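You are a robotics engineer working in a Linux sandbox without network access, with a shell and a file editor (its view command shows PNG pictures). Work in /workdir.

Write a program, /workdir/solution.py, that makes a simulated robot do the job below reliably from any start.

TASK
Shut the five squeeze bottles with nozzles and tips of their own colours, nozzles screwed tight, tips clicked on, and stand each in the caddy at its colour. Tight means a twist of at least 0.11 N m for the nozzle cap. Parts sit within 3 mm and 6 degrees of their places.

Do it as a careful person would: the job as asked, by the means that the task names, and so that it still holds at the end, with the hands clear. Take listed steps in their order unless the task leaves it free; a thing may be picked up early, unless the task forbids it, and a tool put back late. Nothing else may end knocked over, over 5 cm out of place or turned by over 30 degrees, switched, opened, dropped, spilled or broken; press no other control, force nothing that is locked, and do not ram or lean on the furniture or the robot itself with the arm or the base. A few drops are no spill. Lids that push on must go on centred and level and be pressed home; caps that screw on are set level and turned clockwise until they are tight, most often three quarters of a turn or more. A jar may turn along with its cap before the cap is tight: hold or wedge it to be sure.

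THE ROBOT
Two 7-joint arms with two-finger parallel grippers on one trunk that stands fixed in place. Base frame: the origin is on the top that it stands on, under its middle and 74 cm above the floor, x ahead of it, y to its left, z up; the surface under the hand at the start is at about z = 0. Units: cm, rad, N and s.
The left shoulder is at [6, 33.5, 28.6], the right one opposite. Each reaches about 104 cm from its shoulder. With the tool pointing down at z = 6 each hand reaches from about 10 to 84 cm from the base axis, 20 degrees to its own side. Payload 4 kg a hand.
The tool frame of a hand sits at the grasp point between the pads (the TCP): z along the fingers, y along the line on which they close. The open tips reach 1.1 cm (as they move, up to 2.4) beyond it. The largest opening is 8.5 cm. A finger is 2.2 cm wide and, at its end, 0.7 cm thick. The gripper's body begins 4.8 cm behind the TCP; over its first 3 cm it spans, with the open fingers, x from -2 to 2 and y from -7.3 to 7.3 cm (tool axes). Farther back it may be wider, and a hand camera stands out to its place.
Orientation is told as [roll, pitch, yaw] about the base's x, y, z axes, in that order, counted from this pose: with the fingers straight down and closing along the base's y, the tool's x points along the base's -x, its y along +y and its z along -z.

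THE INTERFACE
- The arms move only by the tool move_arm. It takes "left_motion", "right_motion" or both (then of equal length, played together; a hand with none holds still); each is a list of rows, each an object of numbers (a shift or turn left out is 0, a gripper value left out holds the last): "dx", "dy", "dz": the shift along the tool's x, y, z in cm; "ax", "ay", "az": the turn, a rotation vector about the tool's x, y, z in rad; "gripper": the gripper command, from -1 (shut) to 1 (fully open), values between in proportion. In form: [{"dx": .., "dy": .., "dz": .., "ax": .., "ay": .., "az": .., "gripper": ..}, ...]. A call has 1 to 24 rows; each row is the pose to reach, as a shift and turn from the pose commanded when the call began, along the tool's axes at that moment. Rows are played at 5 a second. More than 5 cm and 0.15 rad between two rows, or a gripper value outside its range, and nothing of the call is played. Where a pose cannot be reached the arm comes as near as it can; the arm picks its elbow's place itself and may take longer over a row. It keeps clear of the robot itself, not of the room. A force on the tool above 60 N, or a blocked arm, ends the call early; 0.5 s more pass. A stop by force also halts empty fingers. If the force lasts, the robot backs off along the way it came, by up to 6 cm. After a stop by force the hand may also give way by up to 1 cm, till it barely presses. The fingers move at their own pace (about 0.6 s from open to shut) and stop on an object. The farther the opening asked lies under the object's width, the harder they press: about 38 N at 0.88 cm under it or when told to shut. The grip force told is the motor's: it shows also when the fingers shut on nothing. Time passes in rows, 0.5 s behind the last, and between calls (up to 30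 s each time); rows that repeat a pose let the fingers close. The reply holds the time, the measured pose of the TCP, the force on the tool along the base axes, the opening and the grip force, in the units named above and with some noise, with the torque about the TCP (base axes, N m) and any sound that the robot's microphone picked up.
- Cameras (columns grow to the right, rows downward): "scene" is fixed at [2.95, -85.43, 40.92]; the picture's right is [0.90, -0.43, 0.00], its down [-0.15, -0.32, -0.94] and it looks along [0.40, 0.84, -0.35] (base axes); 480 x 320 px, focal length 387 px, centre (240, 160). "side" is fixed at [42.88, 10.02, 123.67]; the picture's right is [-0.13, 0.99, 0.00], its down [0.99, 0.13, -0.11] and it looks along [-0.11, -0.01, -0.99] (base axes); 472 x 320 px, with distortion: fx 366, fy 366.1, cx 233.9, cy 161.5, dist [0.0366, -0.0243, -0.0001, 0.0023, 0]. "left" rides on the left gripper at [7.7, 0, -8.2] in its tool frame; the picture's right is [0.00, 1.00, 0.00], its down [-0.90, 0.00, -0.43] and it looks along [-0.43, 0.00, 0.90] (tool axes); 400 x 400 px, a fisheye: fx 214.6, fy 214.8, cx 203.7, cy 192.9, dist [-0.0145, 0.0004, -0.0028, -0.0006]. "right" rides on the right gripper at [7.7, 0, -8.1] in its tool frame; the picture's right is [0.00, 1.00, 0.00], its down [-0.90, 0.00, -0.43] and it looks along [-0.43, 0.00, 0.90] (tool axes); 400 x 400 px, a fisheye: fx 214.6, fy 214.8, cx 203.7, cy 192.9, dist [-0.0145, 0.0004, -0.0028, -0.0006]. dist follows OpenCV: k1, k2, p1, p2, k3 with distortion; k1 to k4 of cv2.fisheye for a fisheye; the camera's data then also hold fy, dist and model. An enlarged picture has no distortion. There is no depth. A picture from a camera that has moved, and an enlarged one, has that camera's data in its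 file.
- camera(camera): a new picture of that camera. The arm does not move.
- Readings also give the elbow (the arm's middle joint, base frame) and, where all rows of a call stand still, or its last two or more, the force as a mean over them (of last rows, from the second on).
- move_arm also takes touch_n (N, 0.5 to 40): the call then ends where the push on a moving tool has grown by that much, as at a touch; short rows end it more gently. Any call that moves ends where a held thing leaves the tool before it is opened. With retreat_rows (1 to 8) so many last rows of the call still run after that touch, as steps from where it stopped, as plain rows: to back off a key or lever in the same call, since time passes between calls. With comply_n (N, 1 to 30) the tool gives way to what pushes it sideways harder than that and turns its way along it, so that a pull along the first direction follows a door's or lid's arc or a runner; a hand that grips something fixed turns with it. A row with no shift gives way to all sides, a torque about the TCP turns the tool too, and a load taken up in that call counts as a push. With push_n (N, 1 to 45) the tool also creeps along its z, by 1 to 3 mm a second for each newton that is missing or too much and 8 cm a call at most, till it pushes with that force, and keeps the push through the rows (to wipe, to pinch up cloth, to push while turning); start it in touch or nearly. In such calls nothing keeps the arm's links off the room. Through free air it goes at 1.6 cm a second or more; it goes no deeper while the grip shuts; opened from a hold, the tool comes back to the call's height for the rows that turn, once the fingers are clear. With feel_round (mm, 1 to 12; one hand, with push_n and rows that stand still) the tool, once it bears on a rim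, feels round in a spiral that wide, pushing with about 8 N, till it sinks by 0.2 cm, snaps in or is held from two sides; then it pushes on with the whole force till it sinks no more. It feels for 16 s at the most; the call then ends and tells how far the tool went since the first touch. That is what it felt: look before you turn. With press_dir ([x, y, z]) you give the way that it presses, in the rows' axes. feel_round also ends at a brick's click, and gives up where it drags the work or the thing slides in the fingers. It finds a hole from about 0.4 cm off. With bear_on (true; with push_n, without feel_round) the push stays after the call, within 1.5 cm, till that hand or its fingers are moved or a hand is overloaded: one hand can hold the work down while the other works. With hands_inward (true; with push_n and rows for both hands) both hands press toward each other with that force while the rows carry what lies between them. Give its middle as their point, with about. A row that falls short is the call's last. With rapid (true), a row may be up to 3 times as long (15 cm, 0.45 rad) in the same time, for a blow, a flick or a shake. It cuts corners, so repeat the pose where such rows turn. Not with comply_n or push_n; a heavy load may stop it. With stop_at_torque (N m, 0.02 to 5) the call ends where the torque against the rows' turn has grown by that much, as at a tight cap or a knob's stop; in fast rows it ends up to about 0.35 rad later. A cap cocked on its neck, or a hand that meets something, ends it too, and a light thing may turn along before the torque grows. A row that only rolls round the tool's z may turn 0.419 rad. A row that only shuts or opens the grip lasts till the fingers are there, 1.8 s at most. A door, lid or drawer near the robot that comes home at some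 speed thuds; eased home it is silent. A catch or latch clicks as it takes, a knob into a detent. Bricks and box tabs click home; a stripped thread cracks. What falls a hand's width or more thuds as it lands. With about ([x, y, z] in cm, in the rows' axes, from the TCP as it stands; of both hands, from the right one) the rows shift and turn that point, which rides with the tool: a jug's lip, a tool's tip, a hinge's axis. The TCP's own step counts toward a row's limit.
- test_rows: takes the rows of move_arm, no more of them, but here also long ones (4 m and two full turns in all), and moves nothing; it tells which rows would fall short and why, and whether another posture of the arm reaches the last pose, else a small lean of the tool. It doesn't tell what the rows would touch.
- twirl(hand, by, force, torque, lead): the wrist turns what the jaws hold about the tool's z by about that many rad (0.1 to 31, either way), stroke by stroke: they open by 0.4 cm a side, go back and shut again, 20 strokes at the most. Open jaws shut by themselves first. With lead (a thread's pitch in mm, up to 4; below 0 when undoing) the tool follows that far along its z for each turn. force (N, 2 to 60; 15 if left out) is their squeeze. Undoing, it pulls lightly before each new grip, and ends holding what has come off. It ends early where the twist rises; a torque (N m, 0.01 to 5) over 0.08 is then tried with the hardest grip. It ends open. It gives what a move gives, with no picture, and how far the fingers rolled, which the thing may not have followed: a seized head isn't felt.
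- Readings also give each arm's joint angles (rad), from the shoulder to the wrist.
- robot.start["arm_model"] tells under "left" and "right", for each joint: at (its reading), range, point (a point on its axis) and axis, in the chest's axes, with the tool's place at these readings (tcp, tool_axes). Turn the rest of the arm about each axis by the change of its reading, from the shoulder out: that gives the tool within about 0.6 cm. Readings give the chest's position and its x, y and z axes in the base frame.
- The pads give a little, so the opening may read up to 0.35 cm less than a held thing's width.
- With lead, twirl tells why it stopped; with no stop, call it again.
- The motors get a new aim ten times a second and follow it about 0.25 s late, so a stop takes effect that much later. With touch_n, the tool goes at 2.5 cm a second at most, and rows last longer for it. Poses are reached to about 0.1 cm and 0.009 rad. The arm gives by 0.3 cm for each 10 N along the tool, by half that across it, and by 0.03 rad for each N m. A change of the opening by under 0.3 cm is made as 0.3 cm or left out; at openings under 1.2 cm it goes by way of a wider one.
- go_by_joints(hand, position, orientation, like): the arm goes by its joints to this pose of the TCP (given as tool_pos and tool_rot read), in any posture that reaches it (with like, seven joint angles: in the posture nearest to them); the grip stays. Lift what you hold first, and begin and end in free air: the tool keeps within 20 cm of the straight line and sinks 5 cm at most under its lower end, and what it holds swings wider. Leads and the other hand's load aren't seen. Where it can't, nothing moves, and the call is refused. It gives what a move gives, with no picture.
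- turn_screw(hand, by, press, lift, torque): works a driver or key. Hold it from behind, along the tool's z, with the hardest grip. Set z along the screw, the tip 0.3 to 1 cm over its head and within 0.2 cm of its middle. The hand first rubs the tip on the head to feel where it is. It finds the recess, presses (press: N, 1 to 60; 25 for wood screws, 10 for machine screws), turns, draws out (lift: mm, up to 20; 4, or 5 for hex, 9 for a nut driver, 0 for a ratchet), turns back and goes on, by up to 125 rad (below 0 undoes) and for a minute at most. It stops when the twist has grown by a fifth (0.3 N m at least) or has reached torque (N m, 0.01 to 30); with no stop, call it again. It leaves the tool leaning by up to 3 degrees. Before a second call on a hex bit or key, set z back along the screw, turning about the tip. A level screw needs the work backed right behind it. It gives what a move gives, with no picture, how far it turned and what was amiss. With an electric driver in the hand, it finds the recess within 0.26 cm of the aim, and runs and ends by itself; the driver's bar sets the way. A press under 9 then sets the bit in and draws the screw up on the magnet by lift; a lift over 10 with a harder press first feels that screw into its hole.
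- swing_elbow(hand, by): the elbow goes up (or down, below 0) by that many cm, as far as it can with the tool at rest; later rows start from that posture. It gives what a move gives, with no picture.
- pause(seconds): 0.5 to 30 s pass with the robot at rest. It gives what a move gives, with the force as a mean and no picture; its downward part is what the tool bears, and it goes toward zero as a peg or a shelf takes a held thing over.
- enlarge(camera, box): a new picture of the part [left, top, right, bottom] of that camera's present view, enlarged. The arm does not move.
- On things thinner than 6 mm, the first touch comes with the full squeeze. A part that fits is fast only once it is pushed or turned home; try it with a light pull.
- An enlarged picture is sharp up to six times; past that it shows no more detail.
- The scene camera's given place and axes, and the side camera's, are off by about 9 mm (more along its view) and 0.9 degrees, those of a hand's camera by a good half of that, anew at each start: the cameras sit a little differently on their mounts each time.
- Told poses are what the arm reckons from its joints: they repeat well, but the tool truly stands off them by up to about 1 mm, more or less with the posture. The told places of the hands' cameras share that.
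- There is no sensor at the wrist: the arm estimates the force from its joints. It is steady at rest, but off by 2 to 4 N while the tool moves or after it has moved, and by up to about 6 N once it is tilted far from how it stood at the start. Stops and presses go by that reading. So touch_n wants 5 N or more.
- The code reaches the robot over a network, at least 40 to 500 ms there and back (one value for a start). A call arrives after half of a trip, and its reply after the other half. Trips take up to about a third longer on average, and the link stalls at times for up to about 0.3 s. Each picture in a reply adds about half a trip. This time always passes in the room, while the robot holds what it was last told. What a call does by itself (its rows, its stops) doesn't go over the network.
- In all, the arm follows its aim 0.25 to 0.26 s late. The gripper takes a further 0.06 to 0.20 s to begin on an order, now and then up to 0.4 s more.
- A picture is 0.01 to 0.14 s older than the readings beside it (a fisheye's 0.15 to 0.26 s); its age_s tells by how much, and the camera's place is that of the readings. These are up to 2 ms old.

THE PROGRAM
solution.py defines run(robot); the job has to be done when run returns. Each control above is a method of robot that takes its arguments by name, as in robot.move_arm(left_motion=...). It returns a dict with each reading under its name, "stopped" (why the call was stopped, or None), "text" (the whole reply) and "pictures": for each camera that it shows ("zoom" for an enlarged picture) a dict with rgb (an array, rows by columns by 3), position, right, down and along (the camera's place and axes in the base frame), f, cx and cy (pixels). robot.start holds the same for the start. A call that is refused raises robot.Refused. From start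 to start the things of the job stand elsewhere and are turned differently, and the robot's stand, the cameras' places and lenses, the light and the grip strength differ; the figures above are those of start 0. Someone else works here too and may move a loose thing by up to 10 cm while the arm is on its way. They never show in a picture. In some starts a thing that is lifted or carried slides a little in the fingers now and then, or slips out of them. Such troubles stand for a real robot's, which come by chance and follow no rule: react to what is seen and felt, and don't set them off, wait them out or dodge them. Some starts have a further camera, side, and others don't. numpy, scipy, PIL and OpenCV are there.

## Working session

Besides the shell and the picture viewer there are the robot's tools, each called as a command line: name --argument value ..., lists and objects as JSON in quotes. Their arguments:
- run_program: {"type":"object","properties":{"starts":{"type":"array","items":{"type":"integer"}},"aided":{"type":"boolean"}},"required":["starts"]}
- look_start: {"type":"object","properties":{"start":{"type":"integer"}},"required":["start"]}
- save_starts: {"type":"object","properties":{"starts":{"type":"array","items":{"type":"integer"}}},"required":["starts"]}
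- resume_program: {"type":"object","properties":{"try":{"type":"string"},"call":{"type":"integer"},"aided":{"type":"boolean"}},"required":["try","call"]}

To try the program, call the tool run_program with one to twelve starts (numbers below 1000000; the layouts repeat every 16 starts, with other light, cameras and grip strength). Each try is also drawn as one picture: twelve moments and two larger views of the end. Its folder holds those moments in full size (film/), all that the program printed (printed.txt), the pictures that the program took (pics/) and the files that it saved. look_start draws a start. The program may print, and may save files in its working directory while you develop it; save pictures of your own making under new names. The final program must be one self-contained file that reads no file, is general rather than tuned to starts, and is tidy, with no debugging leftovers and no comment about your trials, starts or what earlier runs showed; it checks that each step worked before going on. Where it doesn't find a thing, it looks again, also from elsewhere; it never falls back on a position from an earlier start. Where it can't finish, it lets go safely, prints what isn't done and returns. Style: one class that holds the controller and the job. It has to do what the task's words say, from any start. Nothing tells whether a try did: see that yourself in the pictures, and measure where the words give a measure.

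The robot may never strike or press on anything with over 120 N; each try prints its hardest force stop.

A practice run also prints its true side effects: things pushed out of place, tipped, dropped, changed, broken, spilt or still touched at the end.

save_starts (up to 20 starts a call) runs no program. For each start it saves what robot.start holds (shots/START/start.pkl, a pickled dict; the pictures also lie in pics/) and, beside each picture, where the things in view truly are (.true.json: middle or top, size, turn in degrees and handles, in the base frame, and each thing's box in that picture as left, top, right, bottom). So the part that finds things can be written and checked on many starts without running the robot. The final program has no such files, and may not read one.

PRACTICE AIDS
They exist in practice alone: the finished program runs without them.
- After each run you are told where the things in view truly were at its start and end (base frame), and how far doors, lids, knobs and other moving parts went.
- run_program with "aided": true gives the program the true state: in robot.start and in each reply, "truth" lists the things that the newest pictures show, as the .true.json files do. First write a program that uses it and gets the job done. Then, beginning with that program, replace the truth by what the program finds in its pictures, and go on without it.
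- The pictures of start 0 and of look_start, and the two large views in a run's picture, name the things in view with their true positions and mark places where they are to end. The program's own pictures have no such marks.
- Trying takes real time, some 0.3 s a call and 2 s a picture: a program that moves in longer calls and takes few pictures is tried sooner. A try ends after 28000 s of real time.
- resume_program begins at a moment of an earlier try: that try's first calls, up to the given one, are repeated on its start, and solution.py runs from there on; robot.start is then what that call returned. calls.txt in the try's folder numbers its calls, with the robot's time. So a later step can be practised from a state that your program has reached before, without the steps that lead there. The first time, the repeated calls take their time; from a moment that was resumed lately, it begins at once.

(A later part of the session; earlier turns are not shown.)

```bash
cd /workdir; cat src/30_see.py
```

```text
    def camera(self, view):
        return view.told @ self.lens_error[view.hand]

    def rays(self, view, pixels):
        camera = self.camera(view)
        rays = unit(np.c_[(pixels - view.centre + .5) / view.f, np.ones(len(pixels))]) @ camera[:3, :3].T
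        return np.broadcast_to(camera[:3, 3], rays.shape), rays

    def project(self, view, points):
        camera = self.camera(view)
        seen = (points - camera[:3, 3]) @ camera[:3, :3]
        return view.centre - .5 + view.f * seen[..., :2] / np.maximum(seen[..., 2:], 1e-3)

    def match_features(self, views):
        """Pairs of views with the pixels at which both show the same spots of the table top."""
        sift = cv2.SIFT_create(1500, contrastThreshold=.015, enable_precise_upscale=True)
        found = [sift.detectAndCompute(cv2.cvtColor(view.rgb, cv2.COLOR_RGB2GRAY), None) for view in views]
        pairs = []
        for (a, (spots_a, marks_a)), (b, (spots_b, marks_b)) in itertools.combinations(zip(views, found), 2):
            if min(len(spots_a), len(spots_b)) < 10:
                continue
            best = [m for m, n in cv2.BFMatcher().knnMatch(marks_a, marks_b, k=2) if m.distance < .75 * n.distance]
            at_a = np.array([spots_a[m.queryIdx].pt for m in best]).reshape(-1, 2)
            at_b = np.array([spots_b[m.trainIdx].pt for m in best]).reshape(-1, 2)
            points, miss = meet(*self.rays(a, at_a), *self.rays(b, at_b))
            good = (np.abs(miss) < 2.5) & (np.abs(points - [33, 0, 12]) < [45, 90, 16]).all(1)
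            if good.sum() >= 5:
                pairs.append((a, at_a[good], b, at_b[good]))
        return pairs

    def sight_pads(self, views):
        """Finds the edges of the open pads in the mean of one hand's views.

        Gives that view, in the tool's frame, the pixels, and a point and the direction of the edge for each.
        """
        hand, end = views[0].hand, finger_reach(FULL_OPENING)
        view = Record(hand=hand, rgb=np.mean([v.rgb for v in views], 0).astype(np.float32), f=views[0].f,
                      centre=views[0].centre, told=self.lens_mount[hand])
        edges = [((x, y, end), (1, 0, 0), (0, -.3 * y, 1)) for x in np.linspace(-.7, .6, 8) for y in (-4.25, 4.25)]
        edges += [((-1.1, y, end - z), (0, 0, 1), (-1, -.3 * y, 0)) for z in np.linspace(.5, 3.3, 12) for y in (-4.25, 4.25)]
        points, directions, outward = np.array(edges).transpose(1, 0, 2)
        outward = unit(outward)
        for span, width in ((1.8, .15), (.3, .06)):
            trials = points + np.array(list(itertools.product(np.linspace(-span, span, 25), repeat=3)))[:, None]
            contrast = np.log(self.brightness(view, trials + width * outward) / self.brightness(view, trials - width * outward))
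            points = trials[np.argmax(np.nan_to_num(contrast).mean(1))]
        across = points[:, None] + np.linspace(-.25, .25, 101)[:, None] * outward[:, None]
        profile = self.brightness(view, across)
        found = across[np.arange(len(points)), 6 + np.argmax(profile[:, 12:] - profile[:, :-12], 1)]
        return view, self.project(view, found), np.array(edges)[:, 0], directions

    def calibrate(self, views):
        """Finds how both cameras sit on their mounts, and gives the spots in space that this rests on."""
        pairs = self.match_features(views)
        pads = [self.sight_pads([view for view in views if view.hand == hand]) for hand in HANDS]
        weights = np.concatenate([np.full(len(pair[1]), min(1., np.sqrt(40 / len(pair[1])))) for pair in pairs])

        def spots():
            return [np.concatenate(part) for part in zip(*[
                meet(*self.rays(a, at_a), *self.rays(b, at_b)) for a, at_a, b, at_b in pairs])]

        def residuals(errors, scale):
            self.lens_error = {hand: pose_of(error[:3], turn(error[3:])) for hand, error in zip(HANDS, errors.reshape(2, 6))}
            edges = np.concatenate([meet(*self.rays(view, pixels), *edge)[1] for view, pixels, *edge in pads]) / .004
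            return np.r_[weights * softened(spots()[1] / scale), edges / (1 + edges ** 2) ** .25, errors / spread]

        errors, spread = np.zeros(12), np.tile(np.repeat([.5, .009], 3), 2)
        for scale in (.6, .2, .08):
            errors = least_squares(residuals, errors, args=(scale,), x_scale=spread, ftol=1e-5).x
        points, miss = spots()
        return points[np.abs(miss) < .15]

    # ------------------------------------------------------------------ outlines

    def blobs(self, view, colour):
        """The patches of one paint colour: their line of sight, solid angle and border pixels."""
        cache = vars(view).setdefault('blobs', {})
        if colour not in cache:
            cache[colour] = []
            for contour in cv2.findContours(paint_mask(view, colour), cv2.RETR_EXTERNAL, cv2.CHAIN_APPROX_NONE)[0]:
                moments = cv2.moments(contour)
                if moments['m00'] >= 20:
                    pixel = np.array([moments['m10'], moments['m01']]) / moments['m00']
                    border = contour[:, 0].astype(float)
                    inside = ((border > 1) & (border < len(view.rgb) - 2)).all(1)
                    slant = 1 + np.sum((pixel - view.centre) ** 2) / view.f ** 2
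                    cache[colour].append(Record(view=view, pixel=pixel, border=border[inside],
                                                angle=(moments['m00'] + len(border) / 2) / view.f ** 2 / slant ** 1.5))
        return cache[colour]

    def outline(self, views, colour, point, reach):
        """Rays along the borders of that colour's patches near the point, as rows of origin, direction, pixel size and side."""
        found = [np.zeros((0, 8))]
        for view in views:
            blobs = [blob for blob in self.blobs(view, colour) if passing(point, *self.rays(view, blob.pixel[None])) < .6 * reach]
            pixels = np.concatenate([np.zeros((0, 2))] + [blob.border for blob in blobs])
            pixels = pixels[passing(point, *self.rays(view, pixels)) < reach]
            if len(pixels) >= 12:
                found.append(self.sight_lines(view, pixels[::1 + len(pixels) // 60], point))
        return np.concatenate(found)

    def sight_lines(self, view, pixels, point):
        size = np.linalg.norm(point - self.camera(view)[:3, 3]) / view.f
        return np.c_[(*self.rays(view, pixels), np.full((len(pixels), 2), [size, view.hand == 'left']))]

    def silhouette(self, view, things):
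        """Points on the things' common outline that no hand hides, and the way outward at each."""
        eye, points, outward = self.camera(view)[:3, 3], [], []
        for thing in things:
            for piece in painted_pieces(thing):
                rings = carried(pose_of(thing.base, frame_about(thing.axis)), np.concatenate([r * CIRCLE + h * UP for h, r in piece]))
                hull = cv2.convexHull(np.float32(self.project(view, rings)), returnPoints=False)[:, 0]
                hull = rings[np.r_[hull, hull[0]]]
                length = np.r_[0, np.cumsum(np.linalg.norm(np.cross(np.diff(hull, axis=0), unit(hull[1:] - eye)), axis=1))]
                steps = np.arange(0, length[-1], .05 + .05 * RADIUS[thing.kind])
                points.append(np.transpose([np.interp(steps, length, coordinate) for coordinate in hull.T]))
                outward.append(unit(np.cross(np.roll(points[-1], -1, 0) - np.roll(points[-1], 1, 0), points[-1] - eye)))
        points, outward = np.concatenate(points), np.concatenate(outward)
        free = (np.abs(self.project(view, points) / len(view.rgb) - .5) < .48).all(1)
        for thing in things:
            pieces = painted_pieces(thing) + [NECK] * (thing.kind == 'bottle')
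            free &= ray_distance(eye, unit(points + .1 * outward - eye), thing.base, thing.axis, pieces) > .05
        far = np.arange(.3, np.linalg.norm(eye - points, axis=1).min() - 3, .25)[:, None]
        for aside in (-.1, np.interp(far, [1, 3], [-.1, .25])):
            sight = points[:, None] + aside * outward[:, None] + far * unit(eye - points)[:, None]
            for tool, opening in view.hands:
                free &= ~in_hand(carried(np.linalg.inv(tool), sight), opening).any(1)
        return points[free], outward[free]

    def edges(self, view, things, width):
        """Rays along the paint's edges within that width of where the things' outline should be, and the number looked for."""
        points, outward = self.silhouette(view, things)
        pixel = np.linalg.norm(middle(things[0]) - self.camera(view)[:3, 3]) / view.f
        offsets = pixel / 2 * np.arange(-int(2 * width / pixel) - 8, int(2 * width / pixel) + 9)
        pixels = self.project(view, points[:, None] + offsets[:, None] * outward[:, None])
        image = cv2.GaussianBlur(view.rgb.astype(np.float32), (0, 0), 1)
        profile = np.stack([map_coordinates(plane, np.moveaxis(pixels, -1, 0)[::-1], order=1, mode='nearest') for plane in cv2.split(image)], -1)
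        hue = np.radians(np.mean(COLOURS[things[0].colour][0][:2]))
        chroma = profile @ np.cos(hue - np.arange(3) * 2 * np.pi / 3)
        paint = chroma / (profile.max(-1) + 15)
        score = ((chroma[:, 5:-11] - chroma[:, 11:-5]) / (profile[:, 5:-11].max(-1) + 60)
                 * np.clip((paint[:, :-16] - paint[:, 16:]) / .2, 0, 1) * np.clip(paint[:, :-16] / .12, 0, 1))
        best = np.argmax(score * np.exp(-(offsets[8:-8] / width) ** 2 / 2), 1)
        found = np.flatnonzero((score[np.arange(len(best)), best] > .03) & (best > 0) & (best < score.shape[1] - 1))
        return self.sight_lines(view, pixels[found, 8 + best[found]], middle(things[0])), len(points)

    @staticmethod
    def misfit(things, lines, swells=np.zeros((1, 2)), shift=0.):
        """How far each ray lies off the things' common outline, in units of what is to be expected."""
        origins, rays, pixel, left = lines[:, :3] + lines[:, 7:] * shift, lines[:, 3:6], lines[:, 6], lines[:, 7].astype(int)
        distances = [ray_distance(origins, rays, t.base, t.axis, painted_pieces(t)) for t in things]
        return np.min(distances - swells[:, left], 0) / (.03 + .8 * pixel)

    def fit(self, things, lines, leeways, scales, camera_leeway=0.):
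        """Shifts and tilts the things into an outline; gives them and how many of its rays they explain.

        Each thing's leeway tells how far it is expected to lie off: across its axis, along it, and in tilt.
        camera_leeway tells how far the cameras disagree.  Blur swells or shrinks an outline, which is fitted too.
        """
        frames = [frame_about(thing.axis) for thing in things]
        spread = np.r_[np.repeat([[*leeway, .04] for leeway in leeways], (2, 1, 2, 2), 1).ravel(), [camera_leeway] * 3 * bool(camera_leeway)]
        weight = min(1., np.sqrt(40 / (1 + len(lines))))

        def placed(x):
            changes = x[:7 * len(things)].reshape(-1, 7)
            out = [moved(pointed(thing, unit(frame @ [*change[3:5], 1])), pose_of(frame @ change[:3]))
                   for thing, frame, change in zip(things, frames, changes)]
            return out, (changes[:, 5:], x[-3:] if camera_leeway else 0.)

        def residuals(x, scale):
            trial, flaws = placed(x)
            return np.r_[weight * softened(self.misfit(trial, lines, *flaws) / scale), x / spread / scale]

        x = np.zeros(len(spread))
        for scale in scales:
            x = least_squares(residuals, x, args=(scale,), diff_step=1e-4, x_scale=np.minimum(spread, .3), ftol=1e-3, max_nfev=25).x
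        fitted, flaws = placed(x)
        return fitted, np.sum(np.exp(-self.misfit(fitted, lines, *flaws) ** 2 / 2))

    def track(self, things, views, leeways, camera_leeway=0., slides=()):
        """Fits things whose places are known to close views; gives them and the share of their outline that shows.

        They are taken to lie far beyond their leeway, or the first of them to have slid back along its axis
        by about one of the slides, only where that explains the views clearly better.
        """
        def attempt(start, slack, widths):
            fitted = start
            for width in widths:
                lines, counts = zip(*[self.edges(view, fitted, width) for view in views])
                fitted, explained = self.fit(start, np.concatenate(lines), slack, (3., .5 + 2 * width), camera_leeway)
            return fitted, explained / (sum(counts) + 5)

        (first, *rest), sliding = things, np.array(leeways)
        sliding[0, 1] = .6
        near = attempt(things, leeways, (.55, .35, .25))
        others = [attempt(things, 5 * np.array(leeways), (1.2, .8, .45, .25))]
        others += [attempt([moved(first, pose_of(-slide * first.axis)), *rest], sliding, (.8, .55, .35, .25)) for slide in slides]
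        far = max(others, key=lambda result: result[1])
        return far if far[1] > near[1] + .08 else near

    def locate(self, like, point, views):
        """The ways in which a thing near the point may lie or stand, each with the share of the outline it explains."""
        bottle = like.kind == 'bottle'
        outline = self.outline(views, like.colour, point, {'bottle': 11., 'nozzle': 3.6, 'tip': 1.9}[like.kind])
        if not len(outline):
            return []
        here = moved(like, pose_of(point - middle(like)))
        starts = [moved(pointed(here, axis), pose_of(along * axis)) for axis in CIRCLE[::6] for along in (-1.5, 0, 1.5)[1 - bottle:2 + bottle]]
        starts.sort(key=lambda start: np.log1p((self.misfit([start], outline) / 4) ** 2).mean())
        rough = [self.fit([start], outline, [(1., 1., .3)], (8., 3.)) for start in starts[:4 if bottle else 2]]
        ways = look_alikes(max(rough, key=lambda result: result[1])[0][0]) + [pointed(here, UP)] + [pointed(here, -UP)] * (not bottle)
        if bottle:
            ways[-1].base[2] = min(ways[-1].base[2], BOARD_HEIGHT)
        results = [self.fit([way], outline, [(2., 2., .03 if stands(way) else .15)], (3., 1.)) for way in ways]
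        return [(self.right_way_round(thing, views), explained / len(outline)) for (thing,), explained in results]

    def right_way_round(self, thing, views):
        """Tells a tip's ends apart by the seam near the closed one and the hole in the open one."""
        if thing.kind != 'tip':
            return thing
        heights, angles = np.arange(.33, 1.58, .025), np.linspace(-.9, .9, 9)
        ring = CIRCLE @ frame_about(thing.axis).T
        evidence = []
        for view in views:
            eye = unit(self.camera(view)[:3, 3] - middle(thing))
            facing = eye @ thing.axis
            front = unit(eye - facing * thing.axis)
            arc = RADIUS['tip'] * (np.outer(np.cos(angles), front) + np.outer(np.sin(angles), np.cross(thing.axis, front)))
            shade = np.log(self.brightness(view, thing.base + heights[:, None, None] * thing.axis + arc)).mean(1)
            groove = np.minimum(shade[:-10], shade[10:]) - shade[5:-5]
            seam, mirrored = (groove[np.abs(heights[5:-5] - h) < .17].max() for h in (TIP_SEAM, LENGTH['tip'] - TIP_SEAM))
            end = thing.base + (facing > 0) * LENGTH['tip'] * thing.axis
            hole = np.log(self.brightness(view, end + .45 * ring) / self.brightness(view, end + .1 * ring)).mean()
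            evidence.append(seam - mirrored - np.sign(facing) * max(0, abs(facing) - .5) * (min(hole, .6) - .15))
        return thing if np.nansum(evidence) >= 0 else pointed(thing, -thing.axis)

    def spots(self, views, colour):
        """Places where patches of one colour from several views meet: (point, area, views), largest first."""
        blobs = [blob for view in views for blob in self.blobs(view, colour)]
        if len(blobs) < 2:
            return []
        origins, rays = (np.concatenate(part) for part in zip(*[self.rays(b.view, b.pixel[None]) for b in blobs]))
        angles = np.array([blob.angle for blob in blobs])
        number = np.array([[view is blob.view for view in views].index(True) for blob in blobs])
        a, b = np.triu_indices(len(blobs), 1)
        points, miss = meet(origins[a], rays[a], origins[b], rays[b])
        keep = ((np.linalg.norm(origins[a] - origins[b], axis=1) > 6) & (np.abs(miss) < 2.5)
                & (np.abs(points - [33, 0, 6]) < [42, 85, 7]).all(1))
        points, a, b = points[keep], a[keep], b[keep]
        areas = angles * np.sum((points[:, None] - origins) ** 2, -1)
        area = np.sqrt(areas[np.arange(len(a)), a] * areas[np.arange(len(a)), b])[:, None]
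        off = passing(points[:, None], origins, rays) / (.2 + .035 * area)
        weights = np.exp(-off ** 2 - np.log(areas / area) ** 2) * (area > .7) * (area < 70)
        found = []
        while len(points) and weights.sum(1).max() > 1.:
            best = np.argmax(weights.sum(1))
            members = weights[best] > .1
            if len(set(number[members])) > 1:
                across = weights[best, :, None, None] * (np.eye(3) - rays[:, :, None] * rays[:, None])
                point = np.linalg.solve(across.sum(0) + 1e-6 * np.eye(3), np.einsum('nij,nj->i', across, origins))
                found.append((point, np.median(areas[best, members]), [views[n] for n in set(number[members])]))
            weights[:, members] = 0
        return sorted(found, key=lambda spot: -spot[1])

    # ------------------------------------------------------------------ the table top

    def from_above(self, view, image, height, corner=MAP_CORNER, cell=CELL, shape=MAP_SHAPE):
        """An image of the view, laid out on a level plane like the height map."""
        camera = self.camera(view)
        plane = np.column_stack([[0, cell, 0], [cell, 0, 0], [*corner, height] - camera[:3, 3]])
        lens = np.array([[view.f, 0, view.centre[0] - .5], [0, view.f, view.centre[1] - .5], [0, 0, 1]])
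        warp = lens @ camera[:3, :3].T @ plane
        ahead = np.add.outer(warp[2, 1] * np.arange(shape[0]), warp[2, 0] * np.arange(shape[1])) + warp[2, 2] > 1
        return cv2.warpPerspective(image, warp, shape[::-1], flags=cv2.INTER_LINEAR | cv2.WARP_INVERSE_MAP) * ahead

    def brightness(self, view, points):
        """The picture's brightness at these points; not a number where it does not show them."""
        grey = cv2.cvtColor(view.rgb, cv2.COLOR_RGB2GRAY).astype(np.float32) + 4
        return map_coordinates(grey, np.moveaxis(self.project(view, points), -1, 0)[::-1], order=1, cval=np.nan)

    def find_leaflet(self, views, points):
        """The heights of the leaflet, a light and leaning sheet among the spots, and the x of its lower edge."""
        width, depth, height = LEAFLET_SIZE
        points = points[points[:, 2] > 1.5]
        trios = points[self.random.integers(len(points), size=(3000, 3))]
        normals = np.cross(trios[:, 1] - trios[:, 0], trios[:, 2] - trios[:, 0])
        normals *= np.sign(normals[:, 2:]) / (np.linalg.norm(normals, axis=1, keepdims=True) + 1e-9)
        near = np.abs(points @ normals.T - np.sum(normals * trios[:, 0], 1)) < .3
        on_sheet = points[near[:, np.argmax(near.sum(0) * (np.abs(normals[:, 2] - .5) < .2))]]
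        if len(on_sheet) < 25:
            raise Setback('the leaflet was not found')
        centre = np.median(on_sheet, 0)
        on_sheet = on_sheet[cKDTree(on_sheet).query(on_sheet, 4)[0][:, -1] < 4]
        normal = np.linalg.svd(on_sheet - on_sheet.mean(0), full_matrices=False)[2][2]
        normal *= np.sign(normal[2])
        back = -unit(normal[:2])
        side = np.array([-back[1], back[0]])
        slope = np.hypot(*normal[:2]) / normal[2]
        front = on_sheet.mean(0)[:2] @ back - on_sheet[:, 2].mean() / slope
        low, high = np.percentile(on_sheet[:, :2] @ side, [5, 95])
        middles = (low + high) / 2 + np.linspace(-.5, .5, 150) * max(4, width + 2 - (high - low))
        rises = np.linspace(1, 20, 39)[:, None]
        spine = np.c_[(front + rises / slope) * back, rises]
        steps = [np.log(np.divide(*[self.brightness(view, spine + np.outer(middles + end * (width / 2 + off), [*side, 0])[:, None])
                                    for off in (-.4, .4)])) for view in views for end in (-1, 1)]
        behind = map_points() @ back - front
        along = map_points() @ side - middles[np.argmax(np.nan_to_num(np.clip(steps, -.3, .3)).sum((0, 2)))]
        sheet = (behind > -.3) & (behind < depth) & (np.abs(along) < width / 2 + .3)
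        return np.where(sheet, np.clip(behind * slope + .8, 0, height), 0), centre[0] - centre[2] / slope

    def find_wall(self, views, nearest):
        """The heights of the sill and the window, from the dark line at which the table ends a little beyond that x."""
        places = nearest + np.arange(0, 8, .1)
        lines = np.array([[(x, y, 0) for y in range(-60, 60)] for x in places])
        steps = [np.log(self.brightness(view, lines + [.3, 0, 0]) / self.brightness(view, lines - [.3, 0, 0])) for view in views]
        beyond = map_points()[..., 0] - places[np.argmin(np.nan_to_num(np.clip(steps, -.5, .5)).sum((0, 2)))]
        return np.select([beyond > 1, beyond > -SILL_DEPTH], [150, SILL_HEIGHT], 0)

    def find_caddy(self, views):
        """The caddy's pose from its row of labels, and the place in that row of each colour."""
        labels = [(colour, point) for colour in COLOURS for point, area, _ in self.spots(views, colour)
                  if abs(point[2] - CADDY_SIZE[2]) < .45 and 3 < area < 8]
        points = np.array([point[:2] for _, point in labels])
        rows = []
            along = unit(b - a)
            for first in range(-2, 2):
                slots = np.rint((points - a) @ along / HOLE_PITCH) + first
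                members = (np.linalg.norm(a + np.outer(slots - first, along * HOLE_PITCH) - points, axis=1) < .45) & (np.abs(slots) <= 2)
                order = {labels[k][0]: slots[k] for k in np.flatnonzero(members)}
                if len(order) >= 2 and order.items() <= self.caddy.slots.items() if self.caddy else len(set(order.values())) >= 3:
                    step, origin = np.polyfit(slots[members], points[members], 1)
                    axes = turn(UP * azimuth_of(step))
                    pose = pose_of([*origin, 0] + axes[:, 1] * (LABEL_TO_HOLE - HOLE_TO_MIDDLE), axes)
                    rims = sum(self.rim_contrast(views, self.hole(pose, slot)) for slot in range(-2, 3))
                    rows.append((rims + .1 * members.sum(), pose, order))
        if not rows:
            raise Setback('the caddy was not found')
        _, pose, slots = max(rows, key=lambda row: row[0])
        if self.caddy:
            return Record(pose=pose, slots=self.caddy.slots)
        missing = [colour for colour in COLOURS if colour not in slots]

        def seen(colour, slot):
            return sum(self.coverage(view, colour, self.label(pose, slot)) for view in views)

        orders = itertools.permutations([slot for slot in range(-2, 3) if slot not in slots.values()], len(missing))
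        slots.update(zip(missing, max(orders, key=lambda order: sum(map(seen, missing, order)))))
        return Record(pose=pose, slots=slots)

    @staticmethod
    def hole(pose, slot):
        return carried(pose, np.array([[slot * HOLE_PITCH, HOLE_TO_MIDDLE, CADDY_SIZE[2]]]))[0]

    def label(self, pose, slot):
        """Points along the middle of a hole's label."""
        return self.hole(pose, slot) - LABEL_TO_HOLE * pose[:3, 1] + np.outer(np.linspace(-1.5, 1.5, 9), pose[:3, 0])

    def rim_contrast(self, views, centres, width=.3, ring=CIRCLE):
        """How well a hole's rim, light outside and dark inside, shows round each centre."""
        steps = [np.log(self.brightness(view, centres[..., None, :] + (HOLE_RADIUS + width) * ring)
                        / self.brightness(view, centres[..., None, :] + (HOLE_RADIUS - width) * ring)) for view in views]
        return np.nan_to_num(np.clip(steps, -.1, .5)).mean((0, -1))

    def coverage(self, view, colour, points):
        """The share of the points at which the view shows that colour."""
        pixels = np.rint(self.project(view, points)).astype(int)
        inside = ((pixels >= 0) & (pixels < len(view.rgb))).all(1)
        return paint_mask(view, colour)[pixels[inside, 1], pixels[inside, 0]].sum() / len(points)

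    def table_maps(self, views):
        """Maps of the table top, without the caddy and the paint: how warm its colour is, and dark dots on it."""
        box = carried(self.caddy.pose, np.array(list(itertools.product((-.51, .51), (-.53, .53), (0, 1)))) * CADDY_SIZE)
        slopes, dark, known = np.zeros((2,) + MAP_SHAPE, np.float32), 0, .5
        for view in views:
            plain = np.ones(view.rgb.shape[:2], np.uint8)
            cv2.fillConvexPoly(plain, cv2.convexHull(np.clip(self.project(view, box), -1e4, 1e4).astype(np.int32)), 0)
            plain &= 1 - cv2.dilate(np.max([paint_mask(view, colour) for colour in COLOURS], 0), np.ones((3, 3), np.uint8))
            red, _, blue = cv2.split(cv2.GaussianBlur(view.rgb, (0, 0), .7) + np.float32(8))
            around = cv2.medianBlur(np.uint8(red - 8), 15) + np.float32(8)
            plain = self.from_above(view, np.float32(plain & (around > 70)), BOARD_HEIGHT) > .99
            warmth = cv2.GaussianBlur(self.from_above(view, np.log(red / blue), BOARD_HEIGHT), (0, 0), 1)
            slopes += np.gradient(warmth) * cv2.erode(np.uint8(plain), np.ones((5, 5), np.uint8))
            dark += plain * self.from_above(view, np.clip(1 - red / around, 0, .4), BOARD_HEIGHT + .25)
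            known += plain
        ring = cv2.circle(np.zeros((11, 11), np.uint8), (5, 5), 4, 1)
        dark = np.float32(dark / known)
        return slopes / known, np.clip(dark - cv2.dilate(dark, ring), 0, .12)

    def find_boards(self, views):
        """The heights of the two wooden boards and of the pegs that stand on them."""
        slopes, dots = self.table_maps(views)
        slopes = [cv2.pyrDown(np.float32(s)) for s in slopes / np.maximum(np.hypot(*slopes), .05)]
        offsets = 2 * CELL * (np.stack(np.indices((95, 95)), -1) - 47)
        angles = np.arange(120) * np.pi / 120
        scores = []
        for angle in angles:
            board = np.clip(.5 + (BOARD_SIZE / 2 - np.abs(offsets @ turn(angle * UP)[:2, :2])).min(-1) / (2 * CELL), 0, 1)
            scores.append(sum(cv2.filter2D(slope, -1, edge) for slope, edge in zip(slopes, np.gradient(board))))
        scores, heights = np.array(scores) * CELL / BOARD_SIZE.sum(), np.zeros(MAP_SHAPE, np.float32)
        for _ in range(2):
            k, *index = np.unravel_index(np.argmax(scores), scores.shape)
            if scores.max() < .2:
                break
            centre, axes = MAP_CORNER + 2 * CELL * np.array(index), turn(angles[k] * UP)[:2, :2]
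            heights[(np.abs((map_points() - centre) @ axes) < BOARD_SIZE / 2).all(-1)] = BOARD_HEIGHT
            for peg in self.find_pegs(centre + ([(1, 1), (1, -1), (-1, -1), (-1, 1)] * BOARD_SIZE / 2) @ axes.T, dots):
                heights[np.linalg.norm(map_points() - peg, axis=-1) < .3] = BOARD_HEIGHT + PEG_HEIGHT
            scores[:, np.linalg.norm(map_points()[::2, ::2] - centre, axis=-1) < BOARD_SIZE.max() + 2] = 0
        return heights

    @staticmethod
    def find_pegs(corners, dots):
        """The row of five pegs along one side of a board, from a map of dark dots; empty if it has none."""
        rows = []
        for a, b in zip(corners, np.roll(corners, 1, 0)):
            along, inward = unit(b - a), unit(corners.mean(0) - (a + b) / 2)
            for shift, depth, skew in itertools.product(np.arange(-1, 1.1, .15), np.arange(3, 6, .15), (-.02, -.01, 0, .01, .02)):
                rows.append((a + b) / 2 + shift * along + depth * inward + np.outer(np.arange(-2, 3) * PEG_PITCH, along + skew * inward))
        marks = dots[cells(np.array(rows))]
        best = np.argmax(marks.sum(1))
        return rows[best] if np.median(marks[best]) > .025 else []
```

```bash
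cd /workdir; cat src/35_stock.py
```

```text
    # ------------------------------------------------------------------ taking stock

    def redraw(self, without=None):
        """Draws the height map anew from all that is known."""
        self.heights, self.swollen = self.furniture.astype(np.float32), {}
        if self.caddy:
            self.heights[self.on_caddy(map_points())] = CADDY_SIZE[2]
        for key, thing in self.things.items():
            if key != without and key not in self.lost:
                points = surface(thing, .18)
                np.maximum.at(self.heights, cells(points), points[:, 2])

    def on_caddy(self, points):
        inside = (points[..., :2] - self.caddy.pose[:2, 3]) @ self.caddy.pose[:2, :2]
        return (np.abs(inside) < CADDY_SIZE[:2] / 2).all(-1)

    def look_from(self, hand, pose):
        """A list of the wide view from that pose, empty if the arm cannot get there."""
        if self.hand_room(pose, FULL_OPENING) < 2 or not len(self.postures(hand, [pose])[0]):
            return []
        try:
            self.travel(hand, [pose])
        except NoWay:
            return []
        return [self.wide_view(hand)]

    def survey(self):
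        """Wide views of the whole table by the free hands, from somewhat different places each time."""
        shift = np.sin(np.array([2., 4., 5.]) * self.surveys) * [4, 6, 25]
        self.surveys += 1
        views = []
        for hand in ('right', 'left'):
            if not self.held[hand]:
                self.grip(hand, FULL_OPENING)
                for *place, slant in SURVEY:
                    x, y, azimuth = (place + shift) * [1, SIDE[hand], SIDE[hand]]
                    views += self.look_from(hand, viewpoint(np.array([x, y, 0]), np.radians(azimuth), np.radians(slant), 42 + abs(slant) / 4.5))
        return views

    def look_around(self, point, slant=20, distance=42):
        """Wide views of a place from three sides, by the nearer hand; by a free one if there is any."""
        free = self.free_hands()
        hand = min(free, key=lambda h: np.linalg.norm(point - self.shoulder[h]), default='right')
        if free:
            self.grip(hand, FULL_OPENING)
        views, sides = [], []
        while len(views) < 3:
            options = []
            for azimuth in np.arange(12) * np.pi / 6:
                pose = viewpoint(point, azimuth, np.radians(slant), distance)
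                costs = self.postures(hand, [pose])[1]
                if len(costs) and all(heading(azimuth) @ heading(side) < .6 for side in sides):
                    options.append((costs[0], azimuth, pose))
            if not options:
                break
            _, azimuth, pose = min(options, key=lambda option: option[0])
            sides.append(azimuth)
            views += self.look_from(hand, pose)
        return views

    def first_look(self):
        """Calibrates the cameras and finds the furniture and the things of the job."""
        self.furniture = np.interp(map_points()[..., 0], [50, 60, 70, 71], [14, 28, 28, 150])
        self.redraw()
        views = []
        for attempts_left in (2, 1, 0):
            views += self.survey()
            try:
                leaflet, leaflet_foot = self.find_leaflet(views, self.calibrate(views))
                self.caddy = self.find_caddy(views)
                break
            except Setback:
                if not attempts_left:
                    raise
        self.things = {(kind, colour): thing_of(kind, colour, WORK_FOOT, UP) for kind in SHAPES for colour in COLOURS}
        self.lost = set(self.things)
        self.furniture = np.max([leaflet, self.find_wall(views, leaflet_foot + LEAFLET_SIZE[1]), self.find_boards(views)], 0)
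        self.update(views)

    def support(self, thing):
        """The height of the surface that the thing rests on: by the map, and by its own height where that is in doubt."""
        points = surface(thing, .3)
        contact = points[points[:, 2] < lowest(thing) + .25].mean(0)
        under = self.furniture[cells(contact + (1.3 if thing.kind == 'bottle' else .9) * CIRCLE[::6])]
        levels = {BOARD_HEIGHT if 0 < height < 2.5 else 0 for height in under}
        if self.on_caddy(contact):
            levels = [CADDY_FLOOR, CADDY_SIZE[2]] + ([] if stands(thing) else list(levels))
        return min(levels, key=lambda level: abs(level - lowest(thing)))

    def settled(self, thing, views, support):
        """The thing brought to rest on its support, along the line on which the views see it."""
        level = levelled(thing)
        sight = np.sum([unit(self.camera(view)[:3, 3] - middle(thing)) for view in views], 0)
        level.base += sight / sight[2] * (support - lowest(level))
        return level

    def shown(self, thing, views):
        """The largest share of the thing at which one of the views shows its colour."""
        points = surface(thing, RADIUS[thing.kind] / 2)
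        return max((self.coverage(view, thing.colour, points) for view in views), default=0)

    def find(self, like, views):
        """The likeliest place of a thing in these views, and how well it fits there."""
        larger = [self.things[key] for key in [(kind, like.colour) for kind in SHAPES if RADIUS[kind] > RADIUS[like.kind]]
                  if key in self.things and key not in self.lost]
        larger += [self.load(hand) for hand in HANDS if self.held[hand]]
        low, high = PICTURE_AREA[like.kind]
        best = None, 0.
        for point, area, seen_in in self.spots(views, like.colour):
            if not low < area < high or (like.kind != 'bottle' and point[2] > 6.5):
                continue
            for thing, share in self.locate(like, point, views):
                level = levelled(thing)
                support = self.support(level)
                gap = abs(lowest(level) - support) / (2 if like.kind == 'bottle' else 1)
                if gap > .9 or any(np.linalg.norm(surface(other, .5) - middle(thing), axis=1).min() < .5 for other in larger):
                    continue
                score = (share + .25 * (like.kind == 'bottle') - .5 * gap ** 2 - max(0, .6 - self.shown(thing, views))
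                         - .1 * (0 < level.axis[2] < 1) - .002 * np.linalg.norm(middle(thing) - middle(like))
                         - .15 * sum(key == key_of(like) and np.linalg.norm(at - middle(thing)) < 1.5 for key, at in self.misses))
                if score > best[1]:
                    best = self.settled(thing, seen_in, support), score
        return best

    def update(self, views):
        """Looks in the views for all that is lost, or is not seen where it should be."""
        for kind, colour in itertools.product(SHAPES, COLOURS):
            key = kind, colour
            if key in self.things and (key in self.lost or self.shown(self.things[key], views) < .35):
                thing, score = self.find(self.things[key], views)
                if score > (.35 if key in self.lost else .6):
                    self.things[key] = thing
                    if key in self.lost and thing.mounted and thing.mounted[-1] in (LOOSE_NOZZLE, LOOSE_TIP):
                        if self.shown(taken_apart(thing)[-1], views) < .75 * self.shown(taken_apart(thing)[0], views):
                            self.part_fell_off(thing, thing.base)
                    self.lost.discard(key)
        self.redraw()

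    def part_fell_off(self, bottle, where):
        kind, _ = bottle.mounted.pop()
        self.things[kind, bottle.colour] = thing_of(kind, bottle.colour, where, UP)
        self.lost.add((kind, bottle.colour))

    def doubt(self, key):
        """Counts a thing as lost, and its last place against it, since a paint stain may have been taken for it."""
        self.misses.append((key, middle(self.things[key])))
        self.lost.add(key)

    def search(self, key):
        """Finds a thing again: round the place where it last was, then all over the table."""
        self.lost.add(key)
        self.update(self.look_around(middle(self.things[key]) * [1, 1, 0]))
        if key in self.lost:
            self.update(self.survey())
        if key in self.lost:
            self.misses = [miss for miss in self.misses if miss[0] != key]
            raise OutOfReach(f'the {key[1]} {key[0]} was not found')

    def take_stock(self, place):
        """Looks afresh at a place and at the caddy, since things may have been moved."""
        centre = self.caddy.pose[:3, 3] + CADDY_SIZE[2] * UP
        views = self.look_around(centre, 25, 44)
        if np.linalg.norm((place - centre)[:2]) > 12:
            views += self.look_around(place * [1, 1, 0])
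        labels = [max((self.coverage(view, colour, self.label(self.caddy.pose, slot)) for view in views), default=0)
                  for colour, slot in self.caddy.slots.items()]
        try:
            caddy = self.find_caddy(views)
        except Setback:
            caddy = self.caddy if min(labels) > .6 else self.find_caddy(views + self.survey())
        for key, thing in self.things.items():
            if self.on_caddy(thing.base) and self.shown(thing, views) < .8:
                self.things[key] = moved(thing, caddy.pose @ np.linalg.inv(self.caddy.pose))
        self.caddy = caddy
        self.update(views)

    def examine(self, thing, views):
        """The thing as close views show it, or None if it is not about where it should be."""
        leeway = .3, .3, .003 if abs(thing.axis[2]) == 1 else .06
        (seen,), share = max((self.track([way], views, [leeway]) for way in look_alikes(thing)), key=lambda result: result[1])
        if share < .4 or self.shown(seen, views) < .2:
            return None
        seen = self.settled(self.right_way_round(seen, views), views, self.support(thing))
        near = np.linalg.norm(middle(seen) - middle(thing)) < (1.8 if thing.kind == 'bottle' else 1.)
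        return seen if near else None

    def stations(self, radius):
        """Free and flat places on the table, the handiest first."""
        heights = np.maximum(self.heights, self.stand)
        steps = cv2.morphologyEx(heights, cv2.MORPH_GRADIENT, np.ones((3, 3), np.uint8)) > 0
        flat, low = (CELL * cv2.distanceTransform(np.uint8(~mask), cv2.DIST_L2, 5)
                     for mask in (steps | (heights > 1), heights > 4.15))
        places = np.array([(x, y, 0.) for x in np.arange(15, 47) for y in np.arange(-30, 47)])
        at = cells(places)
        places[:, 2] = heights[at]
        cost = (np.linalg.norm(places - [27, -4, 0], axis=1) / 25 + .3 * np.maximum(0, radius + 2.5 - flat[at])
                + .2 * np.maximum(0, 11 - low[at]) + 100 * (flat[at] < radius)
                + 2 * sum(np.linalg.norm(places - place, axis=1) < 7 for place in self.blocked))
        chosen = []
        while len(chosen) < 8 and cost.min() < 100:
            chosen.append(places[cost.argmin()])
            cost[np.linalg.norm(places - chosen[-1], axis=1) < 7] = 100
        return chosen
```

```bash
cd /workdir; cat src/40_hand.py
```

```text
    # ------------------------------------------------------------------ picking up and putting down

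    @staticmethod
    def pinch(point, axes, bite, width):
        """The tool pose that has the point between its pads, a bite over their lowest corner."""
        up, reach = axes[2] * [1, 0, 1], finger_reach(width)
        line = np.array([-1.1 * np.sign(up[0]), 0, reach]) + bite * up + np.outer(np.linspace(-4, 4, 161), [up[2], 0, -up[0]])
        on_pad = (np.abs(line[:, 0]) <= 1.1) & (line[:, 2] <= reach)
        return pose_of(point - axes @ line[on_pad].mean(0), axes)

    def from_top(self, thing, azimuth, tilt=0.):
        """The pose and width of a grasp on a standing thing; a bottle with a tight nozzle is taken by that."""
        if thing.kind != 'bottle':
            radius, height, bite = RADIUS[thing.kind], .9, .7
            if thing.axis[2] < 0:
                height = .85 if thing.kind == 'nozzle' else 1.
                bite = 1. if thing.kind == 'nozzle' else .7
        elif TIGHT_NOZZLE in thing.mounted:
            radius, height, bite = RADIUS['nozzle'], 10.7, .7
        else:
            radius, height, bite = RADIUS['bottle'], 8., .5 if thing.mounted else 1.4
        axes = turn_between(UP, thing.axis * np.sign(thing.axis[2])) @ tool_axes(azimuth, tilt)
        return self.pinch(thing.base + height * thing.axis, axes, bite, 2 * radius), 2 * radius

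    def grasps(self, thing):
        """Ways to take the thing, as (pose, width, cost).

        A part in a tight corner can also be taken askew, which serves to move it elsewhere.
        """
        if stands(thing):
            for azimuth, tilt in itertools.product(np.arange(24) * np.pi / 12, (0, -22, 22, -45, 45)):
                yield *self.from_top(thing, azimuth, np.radians(tilt)), abs(tilt) / 25
            return
        radius, support, azimuth = RADIUS[thing.kind], self.support(thing), azimuth_of(thing.axis)
        holds = {'bottle': (HOLD_HEIGHT, 7, 2.5), 'nozzle': (.9, 1.3, .5), 'tip': (1.15, 1.55, .7, 1.95)}[thing.kind]
        slope = np.arcsin(thing.axis[2]) if thing.kind == 'bottle' else 0
        for (rank, hold), side, tilt, shallow in itertools.product(enumerate(holds), (0, 1), range(-45, 46, 15), (0, 1)):
            point = thing.base + hold * thing.axis
            bite = .3 if shallow else min(point[2] - support - .2, 1.8)
            axes = tool_axes(azimuth + side * np.pi, np.radians(tilt) - (-1) ** side * slope)
            if bite > .25:
                yield self.pinch(point, axes, bite, 2 * radius), 2 * radius, abs(tilt) / 45 + .35 * rank + 1.5 * shallow + .3 * side
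        if thing.kind == 'bottle':
            return
        point, skin = thing.base + .9 * thing.axis, surface(thing, .2)
        manners = [(0, -.6), (0, .6)] + [(tilt, 0) for tilt in (0, -15, 15, -25, 25, -35, 35, -45, 45, -55, 55)]
        for skew, (tilt, aside) in itertools.product(np.arange(36) * np.pi / 18, manners):
            if abs(np.sin(skew)) > .1:
                pose = self.pinch(point + aside * heading(azimuth + skew), tool_axes(azimuth + skew, np.radians(tilt)),
                                  point[2] - support - .2, 2 * radius)
                x, y, _ = carried(np.linalg.inv(pose), skin).T
                low, high = y[np.abs(x) < 1.4].min(), y[np.abs(x) < 1.4].max()
                yield (shifted(pose, (low + high) / 2 * pose[:3, 1]), high - low,
                       2 + abs(tilt) / 45 + abs(aside) + (high - low - 2 * radius) / 2 + abs(np.sin(2 * skew)))

    def choose_grasp(self, hands, thing, suits, near=None):
        """The best grasp that is clear, within reach and suits what is to follow; None if there is none.

        Grasps that are turned like the pose near come first.
        """
        def first_cost(grasp):
            pose, _, cost = grasp
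            return cost + (0 if near is None else 3 * min(1., np.linalg.norm(pose[:3, :3] - near[:3, :3])))

        self.redraw(without=key_of(thing))
        best, verdicts = None, {}
        for grasp in sorted(self.grasps(thing), key=first_cost):
            (pose, width, _), cost = grasp, first_cost(grasp)
            if best and cost > best.cost:
                break
            path = np.array([backed(pose, by) for by in (0, 1, 2.5, 5, 8, 12)])
            gaps = list(itertools.takewhile(lambda gap: self.hand_room(path, round(width, 1) + 2 * gap).min() > 0, (0, .3, .5, .75, 1.1)))
            if len(gaps) < 2:
                continue
            poses, held = [backed(pose, 12), backed(pose, 5), pose, shifted(pose, 10 * UP)], moved(thing, np.linalg.inv(pose))
            for hand in hands:
                total = cost + 1.5 * (1.1 - gaps[-1]) + min(self.postures(hand, poses)[1], default=np.inf)
                manner = hand, *np.round(np.r_[held.axis, held.base], 1)
                if total < (best.cost if best else np.inf):
                    if manner not in verdicts:
                        verdicts[manner] = suits(hand, held)
                    if verdicts[manner]:
                        best = Record(hand=hand, pose=pose, poses=poses, width=width, cost=total,
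                                      opening=width + 2 * np.clip(gaps[-1] - .2, .3, .8))
        self.redraw()
        return best

    def approach(self, hands, key, suits):
        """Brings a hand over the thing and looks at it until the grasp is sure; None if no grasp suits."""
        for _ in range(7):
            if key in self.lost:
                self.search(key)
            thing = self.things[key]
            grasp = self.choose_grasp(hands, thing, suits)
            if not grasp:
                return None
            hand, radius = grasp.hand, {'bottle': 10, 'nozzle': 4.5, 'tip': 3.5}[thing.kind]
            centre = middle(thing) + thing.axis * 2 * bool(thing.mounted)
            self.grip(hand, grasp.opening)
            try:
                self.travel(hand, grasp.poses)
                views = [self.close_view(hand, centre, radius)]
                seen = self.examine(thing, views)
                if seen:
                    self.go(hand, grasp.poses[1])
                    views.append(self.close_view(hand, centre, radius))
                    seen = self.examine(thing, views)
            except NoWay:
                continue
            if not seen:
                self.doubt(key)
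                continue
            self.things[key] = seen
            grasp = self.choose_grasp([hand], seen, suits, near=grasp.pose)
            if grasp:
                shift, twist = self.error_to(hand, grasp.poses[1])
                if np.linalg.norm(shift) < 2.5 and np.linalg.norm(twist) < .3:
                    return grasp
            self.go(hand, backed(self.tool(hand), 7))
        self.doubt(key)
        raise Setback(f'no sure grasp on the {key[1]} {key[0]} was found')

    def pick(self, hands, key, suits):
        """Picks the thing up and tells with which hand; None if no grasp suits."""
        grasp = self.approach(hands, key, suits)
        if not grasp:
            return None
        hand, thing = grasp.hand, self.things[key]
        if abs(self.opening(hand) - grasp.opening) > .3:
            self.grip(hand, grasp.opening)
        self.go(hand, backed(grasp.pose, 4), .1)
        if self.feel(hand, grasp.pose) > .25 or not self.close_on(hand, min(grasp.width, 2 * RADIUS[thing.kind]), grasp.width):
            self.failures[hand].append(grasp.pose)
            if self.opening(hand) < .5:
                self.doubt(key)
            raise Setback(f'the {hand} hand did not get the {key[1]} {key[0]}', thing.base)
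        self.take_hold(hand, self.things.pop(key))
        self.held[hand] = between_pads(self.held[hand])
        self.redraw()
        self.go(hand, shifted(self.tool(hand), 4 * UP))
        self.check_load(hand)
        return hand

    def close_on(self, hand, *widths):
        """Shuts the fingers and tells whether they stop at that width, or between those widths."""
        return min(widths) - .4 < self.grip(hand, 0) < max(widths) + .2

    def check_load(self, hand):
        """Looks at how the load sits between the fingers now; it may have turned or sunk, but cannot have risen."""
        thing = self.load(hand)
        view = self.close_view(hand, middle(thing), {'bottle': 10, 'nozzle': 4, 'tip': 3}[thing.kind])
        (seen,), share = self.track([thing], [view], [(.1, .15, .03)])
        if share > .4 and middle(seen)[2] < middle(thing)[2] + .6:
            self.take_hold(hand, seen)
            self.held[hand] = between_pads(self.held[hand])

    @staticmethod
    def placing(held, point, up, spin):
        """The tool pose that has the held thing's base at the point and its axis along up."""
        axes = frame_about(up) @ turn(spin * UP) @ frame_about(held.axis).T
        return pose_of(point - axes @ held.base, axes)

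    def puttings(self, hand, held, upright, stations):
        """The ways to put a held thing down, standing or lying, at each station in turn; the easiest first.

        A small part may also be set down aslant, to tip over flat.
        """
        width = self.grip_width[hand] if self.held[hand] else 2 * RADIUS[held.kind]
        flat = unit(held.axis * held.axis[2] - UP + [1e-6, 0, 0])
        ups = [held.axis] if upright else [flat] + [unit(flat - UP)] * int(held.kind != 'bottle' and flat[2] > -.8)
        rests = [Record(axis=up, base=middle(held) + up * ((surface(held, .3) - middle(held)) @ up).min()) for up in ups]
        for place in stations:
            plans = []
            for (rank, rest), spin in itertools.product(enumerate(rests), np.arange(16) * np.pi / 8):
                pose = self.placing(rest, place, UP, spin)
                drop = max(0, place[2] + .2 - carried(pose, hand_points(width)[0])[:, 2].min())
                poses = [shifted(pose, (drop + 6) * UP), shifted(pose, drop * UP), backed(shifted(pose, drop * UP), 9)]
                if drop < 1.5 and self.hand_room(np.array(poses + [backed(poses[1], 4)]), width + 1.8).min() > 0:
                    plans += [Record(poses=poses, cost=cost + rank, place=place, drop=drop, result=self.at_rest(moved(held, pose)))
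                              for cost in self.postures(hand, poses)[1][:1]]
            yield from sorted(plans, key=lambda plan: plan.cost)[:6]

    def stations_for(self, thing, upright):
        return self.stations({'bottle': 3 if upright else 7, 'nozzle': 3.5, 'tip': 2.5}[thing.kind])

    def put_down(self, hand, upright=None, handy=bool):
        """Puts the hand's load on a free place, if possible so that it is handy there.

        Unless told, a bottle that is held from above is to stand, and all else is to lie.
        """
        held = self.held[hand]
        stays_up = held.kind == 'bottle' and held.axis[2] < -.6
        for upright in (stays_up, not stays_up) if upright is None else (upright,):
            plans = list(self.puttings(hand, held, upright, self.stations_for(held, upright)))
            if plans:
                break
        else:
            raise Setback('there is no place to put it down')
        plans.sort(key=lambda plan: plan.cost > 3)
        plan = next((plan for plan in plans if handy(plan.result)), plans[self.random.integers(len(plans))])
        self.blocked.append(plan.place)
        self.travel(hand, plan.poses)
        self.check_load(hand)
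        plan = min(self.puttings(hand, self.held[hand], upright, [plan.place]), default=plan,
                   key=lambda other: np.linalg.norm(other.poses[0] - plan.poses[0]))
        self.travel(hand, plan.poses)
        depth = .15 if plan.drop else 1.2
        if (self.feel(hand, shifted(plan.poses[1], .8 * UP), .5) > .5
                or self.feel(hand, shifted(plan.poses[1], -depth * UP), .12) > depth + .7):
            self.go(hand, plan.poses[0])
            raise Setback('the place was not free', plan.place)
        self.blocked.pop()
        self.release(hand, 9)

    def at_rest(self, thing):
        """The thing as it comes to stand or lie when it is let go just over its support."""
        rested = pointed(thing, UP * np.sign(thing.axis[2]) if stands(thing) else heading(azimuth_of(thing.axis)))
        return moved(rested, pose_of((self.support(thing) - lowest(rested)) * UP))

    def release(self, hand, retreat):
        thing = self.let_go(hand)
        self.things[key_of(thing)] = self.at_rest(thing)
        self.redraw()
        self.grip(hand, self.opening(hand) + 1.5)
        self.go(hand, backed(self.tool(hand), retreat))

    def relocate(self, key, handy):
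        """Moves a thing to a free place where it is handy, and tells whether it could; a standing bottle stays standing if it can."""
        thing = self.things[key]
        for upright in (True, False) if thing.kind == 'bottle' and stands(thing) else (False,):
            stations = self.stations_for(thing, upright)
            hand = self.pick(self.free_hands(), key, lambda hand, held: any(self.puttings(hand, between_pads(held), upright, stations)))
            if hand:
                self.put_down(hand, upright, handy)
                return True
        return False

    def grasp_cost(self, hands, key, things):
        """How hard the thing would be to take if the table held these things."""
        actual, self.things = self.things, things
        grasp = self.choose_grasp(hands, actual[key], anyhow)
        self.things = actual
        self.redraw()
        return grasp.cost if grasp else np.inf

    def rearrange(self, hands, key, suits):
        """Moves a thing to where these hands find a grasp that suits, or else moves a neighbour that hems it in."""
        if self.relocate(key, lambda result: self.choose_grasp(hands, result, suits)):
            return
        centre = middle(self.things[key])
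        neighbours = sorted(self.things.keys() - self.lost - {key},
                            key=lambda other: np.linalg.norm(surface(self.things[other], 1.)[:, :2] - centre[:2], axis=1).min())
        in_way = next((neighbour for count, neighbour in enumerate(neighbours[:7], 1) if self.grasp_cost(
            self.free_hands(), key, {other: self.things[other] for other in neighbours[count:]}) < np.inf), None)
        if not (in_way and self.relocate(in_way, lambda result: np.linalg.norm(middle(result) - centre) > 16)):
            raise OutOfReach(f'the {key[1]} {key[0]} cannot be grasped')

    def fetch(self, hands, key, suits):
        """Picks the thing up and tells with which hand; where no grasp suits, only rearranges it."""
        return self.pick(hands, key, suits) or self.rearrange(hands, key, suits)
```

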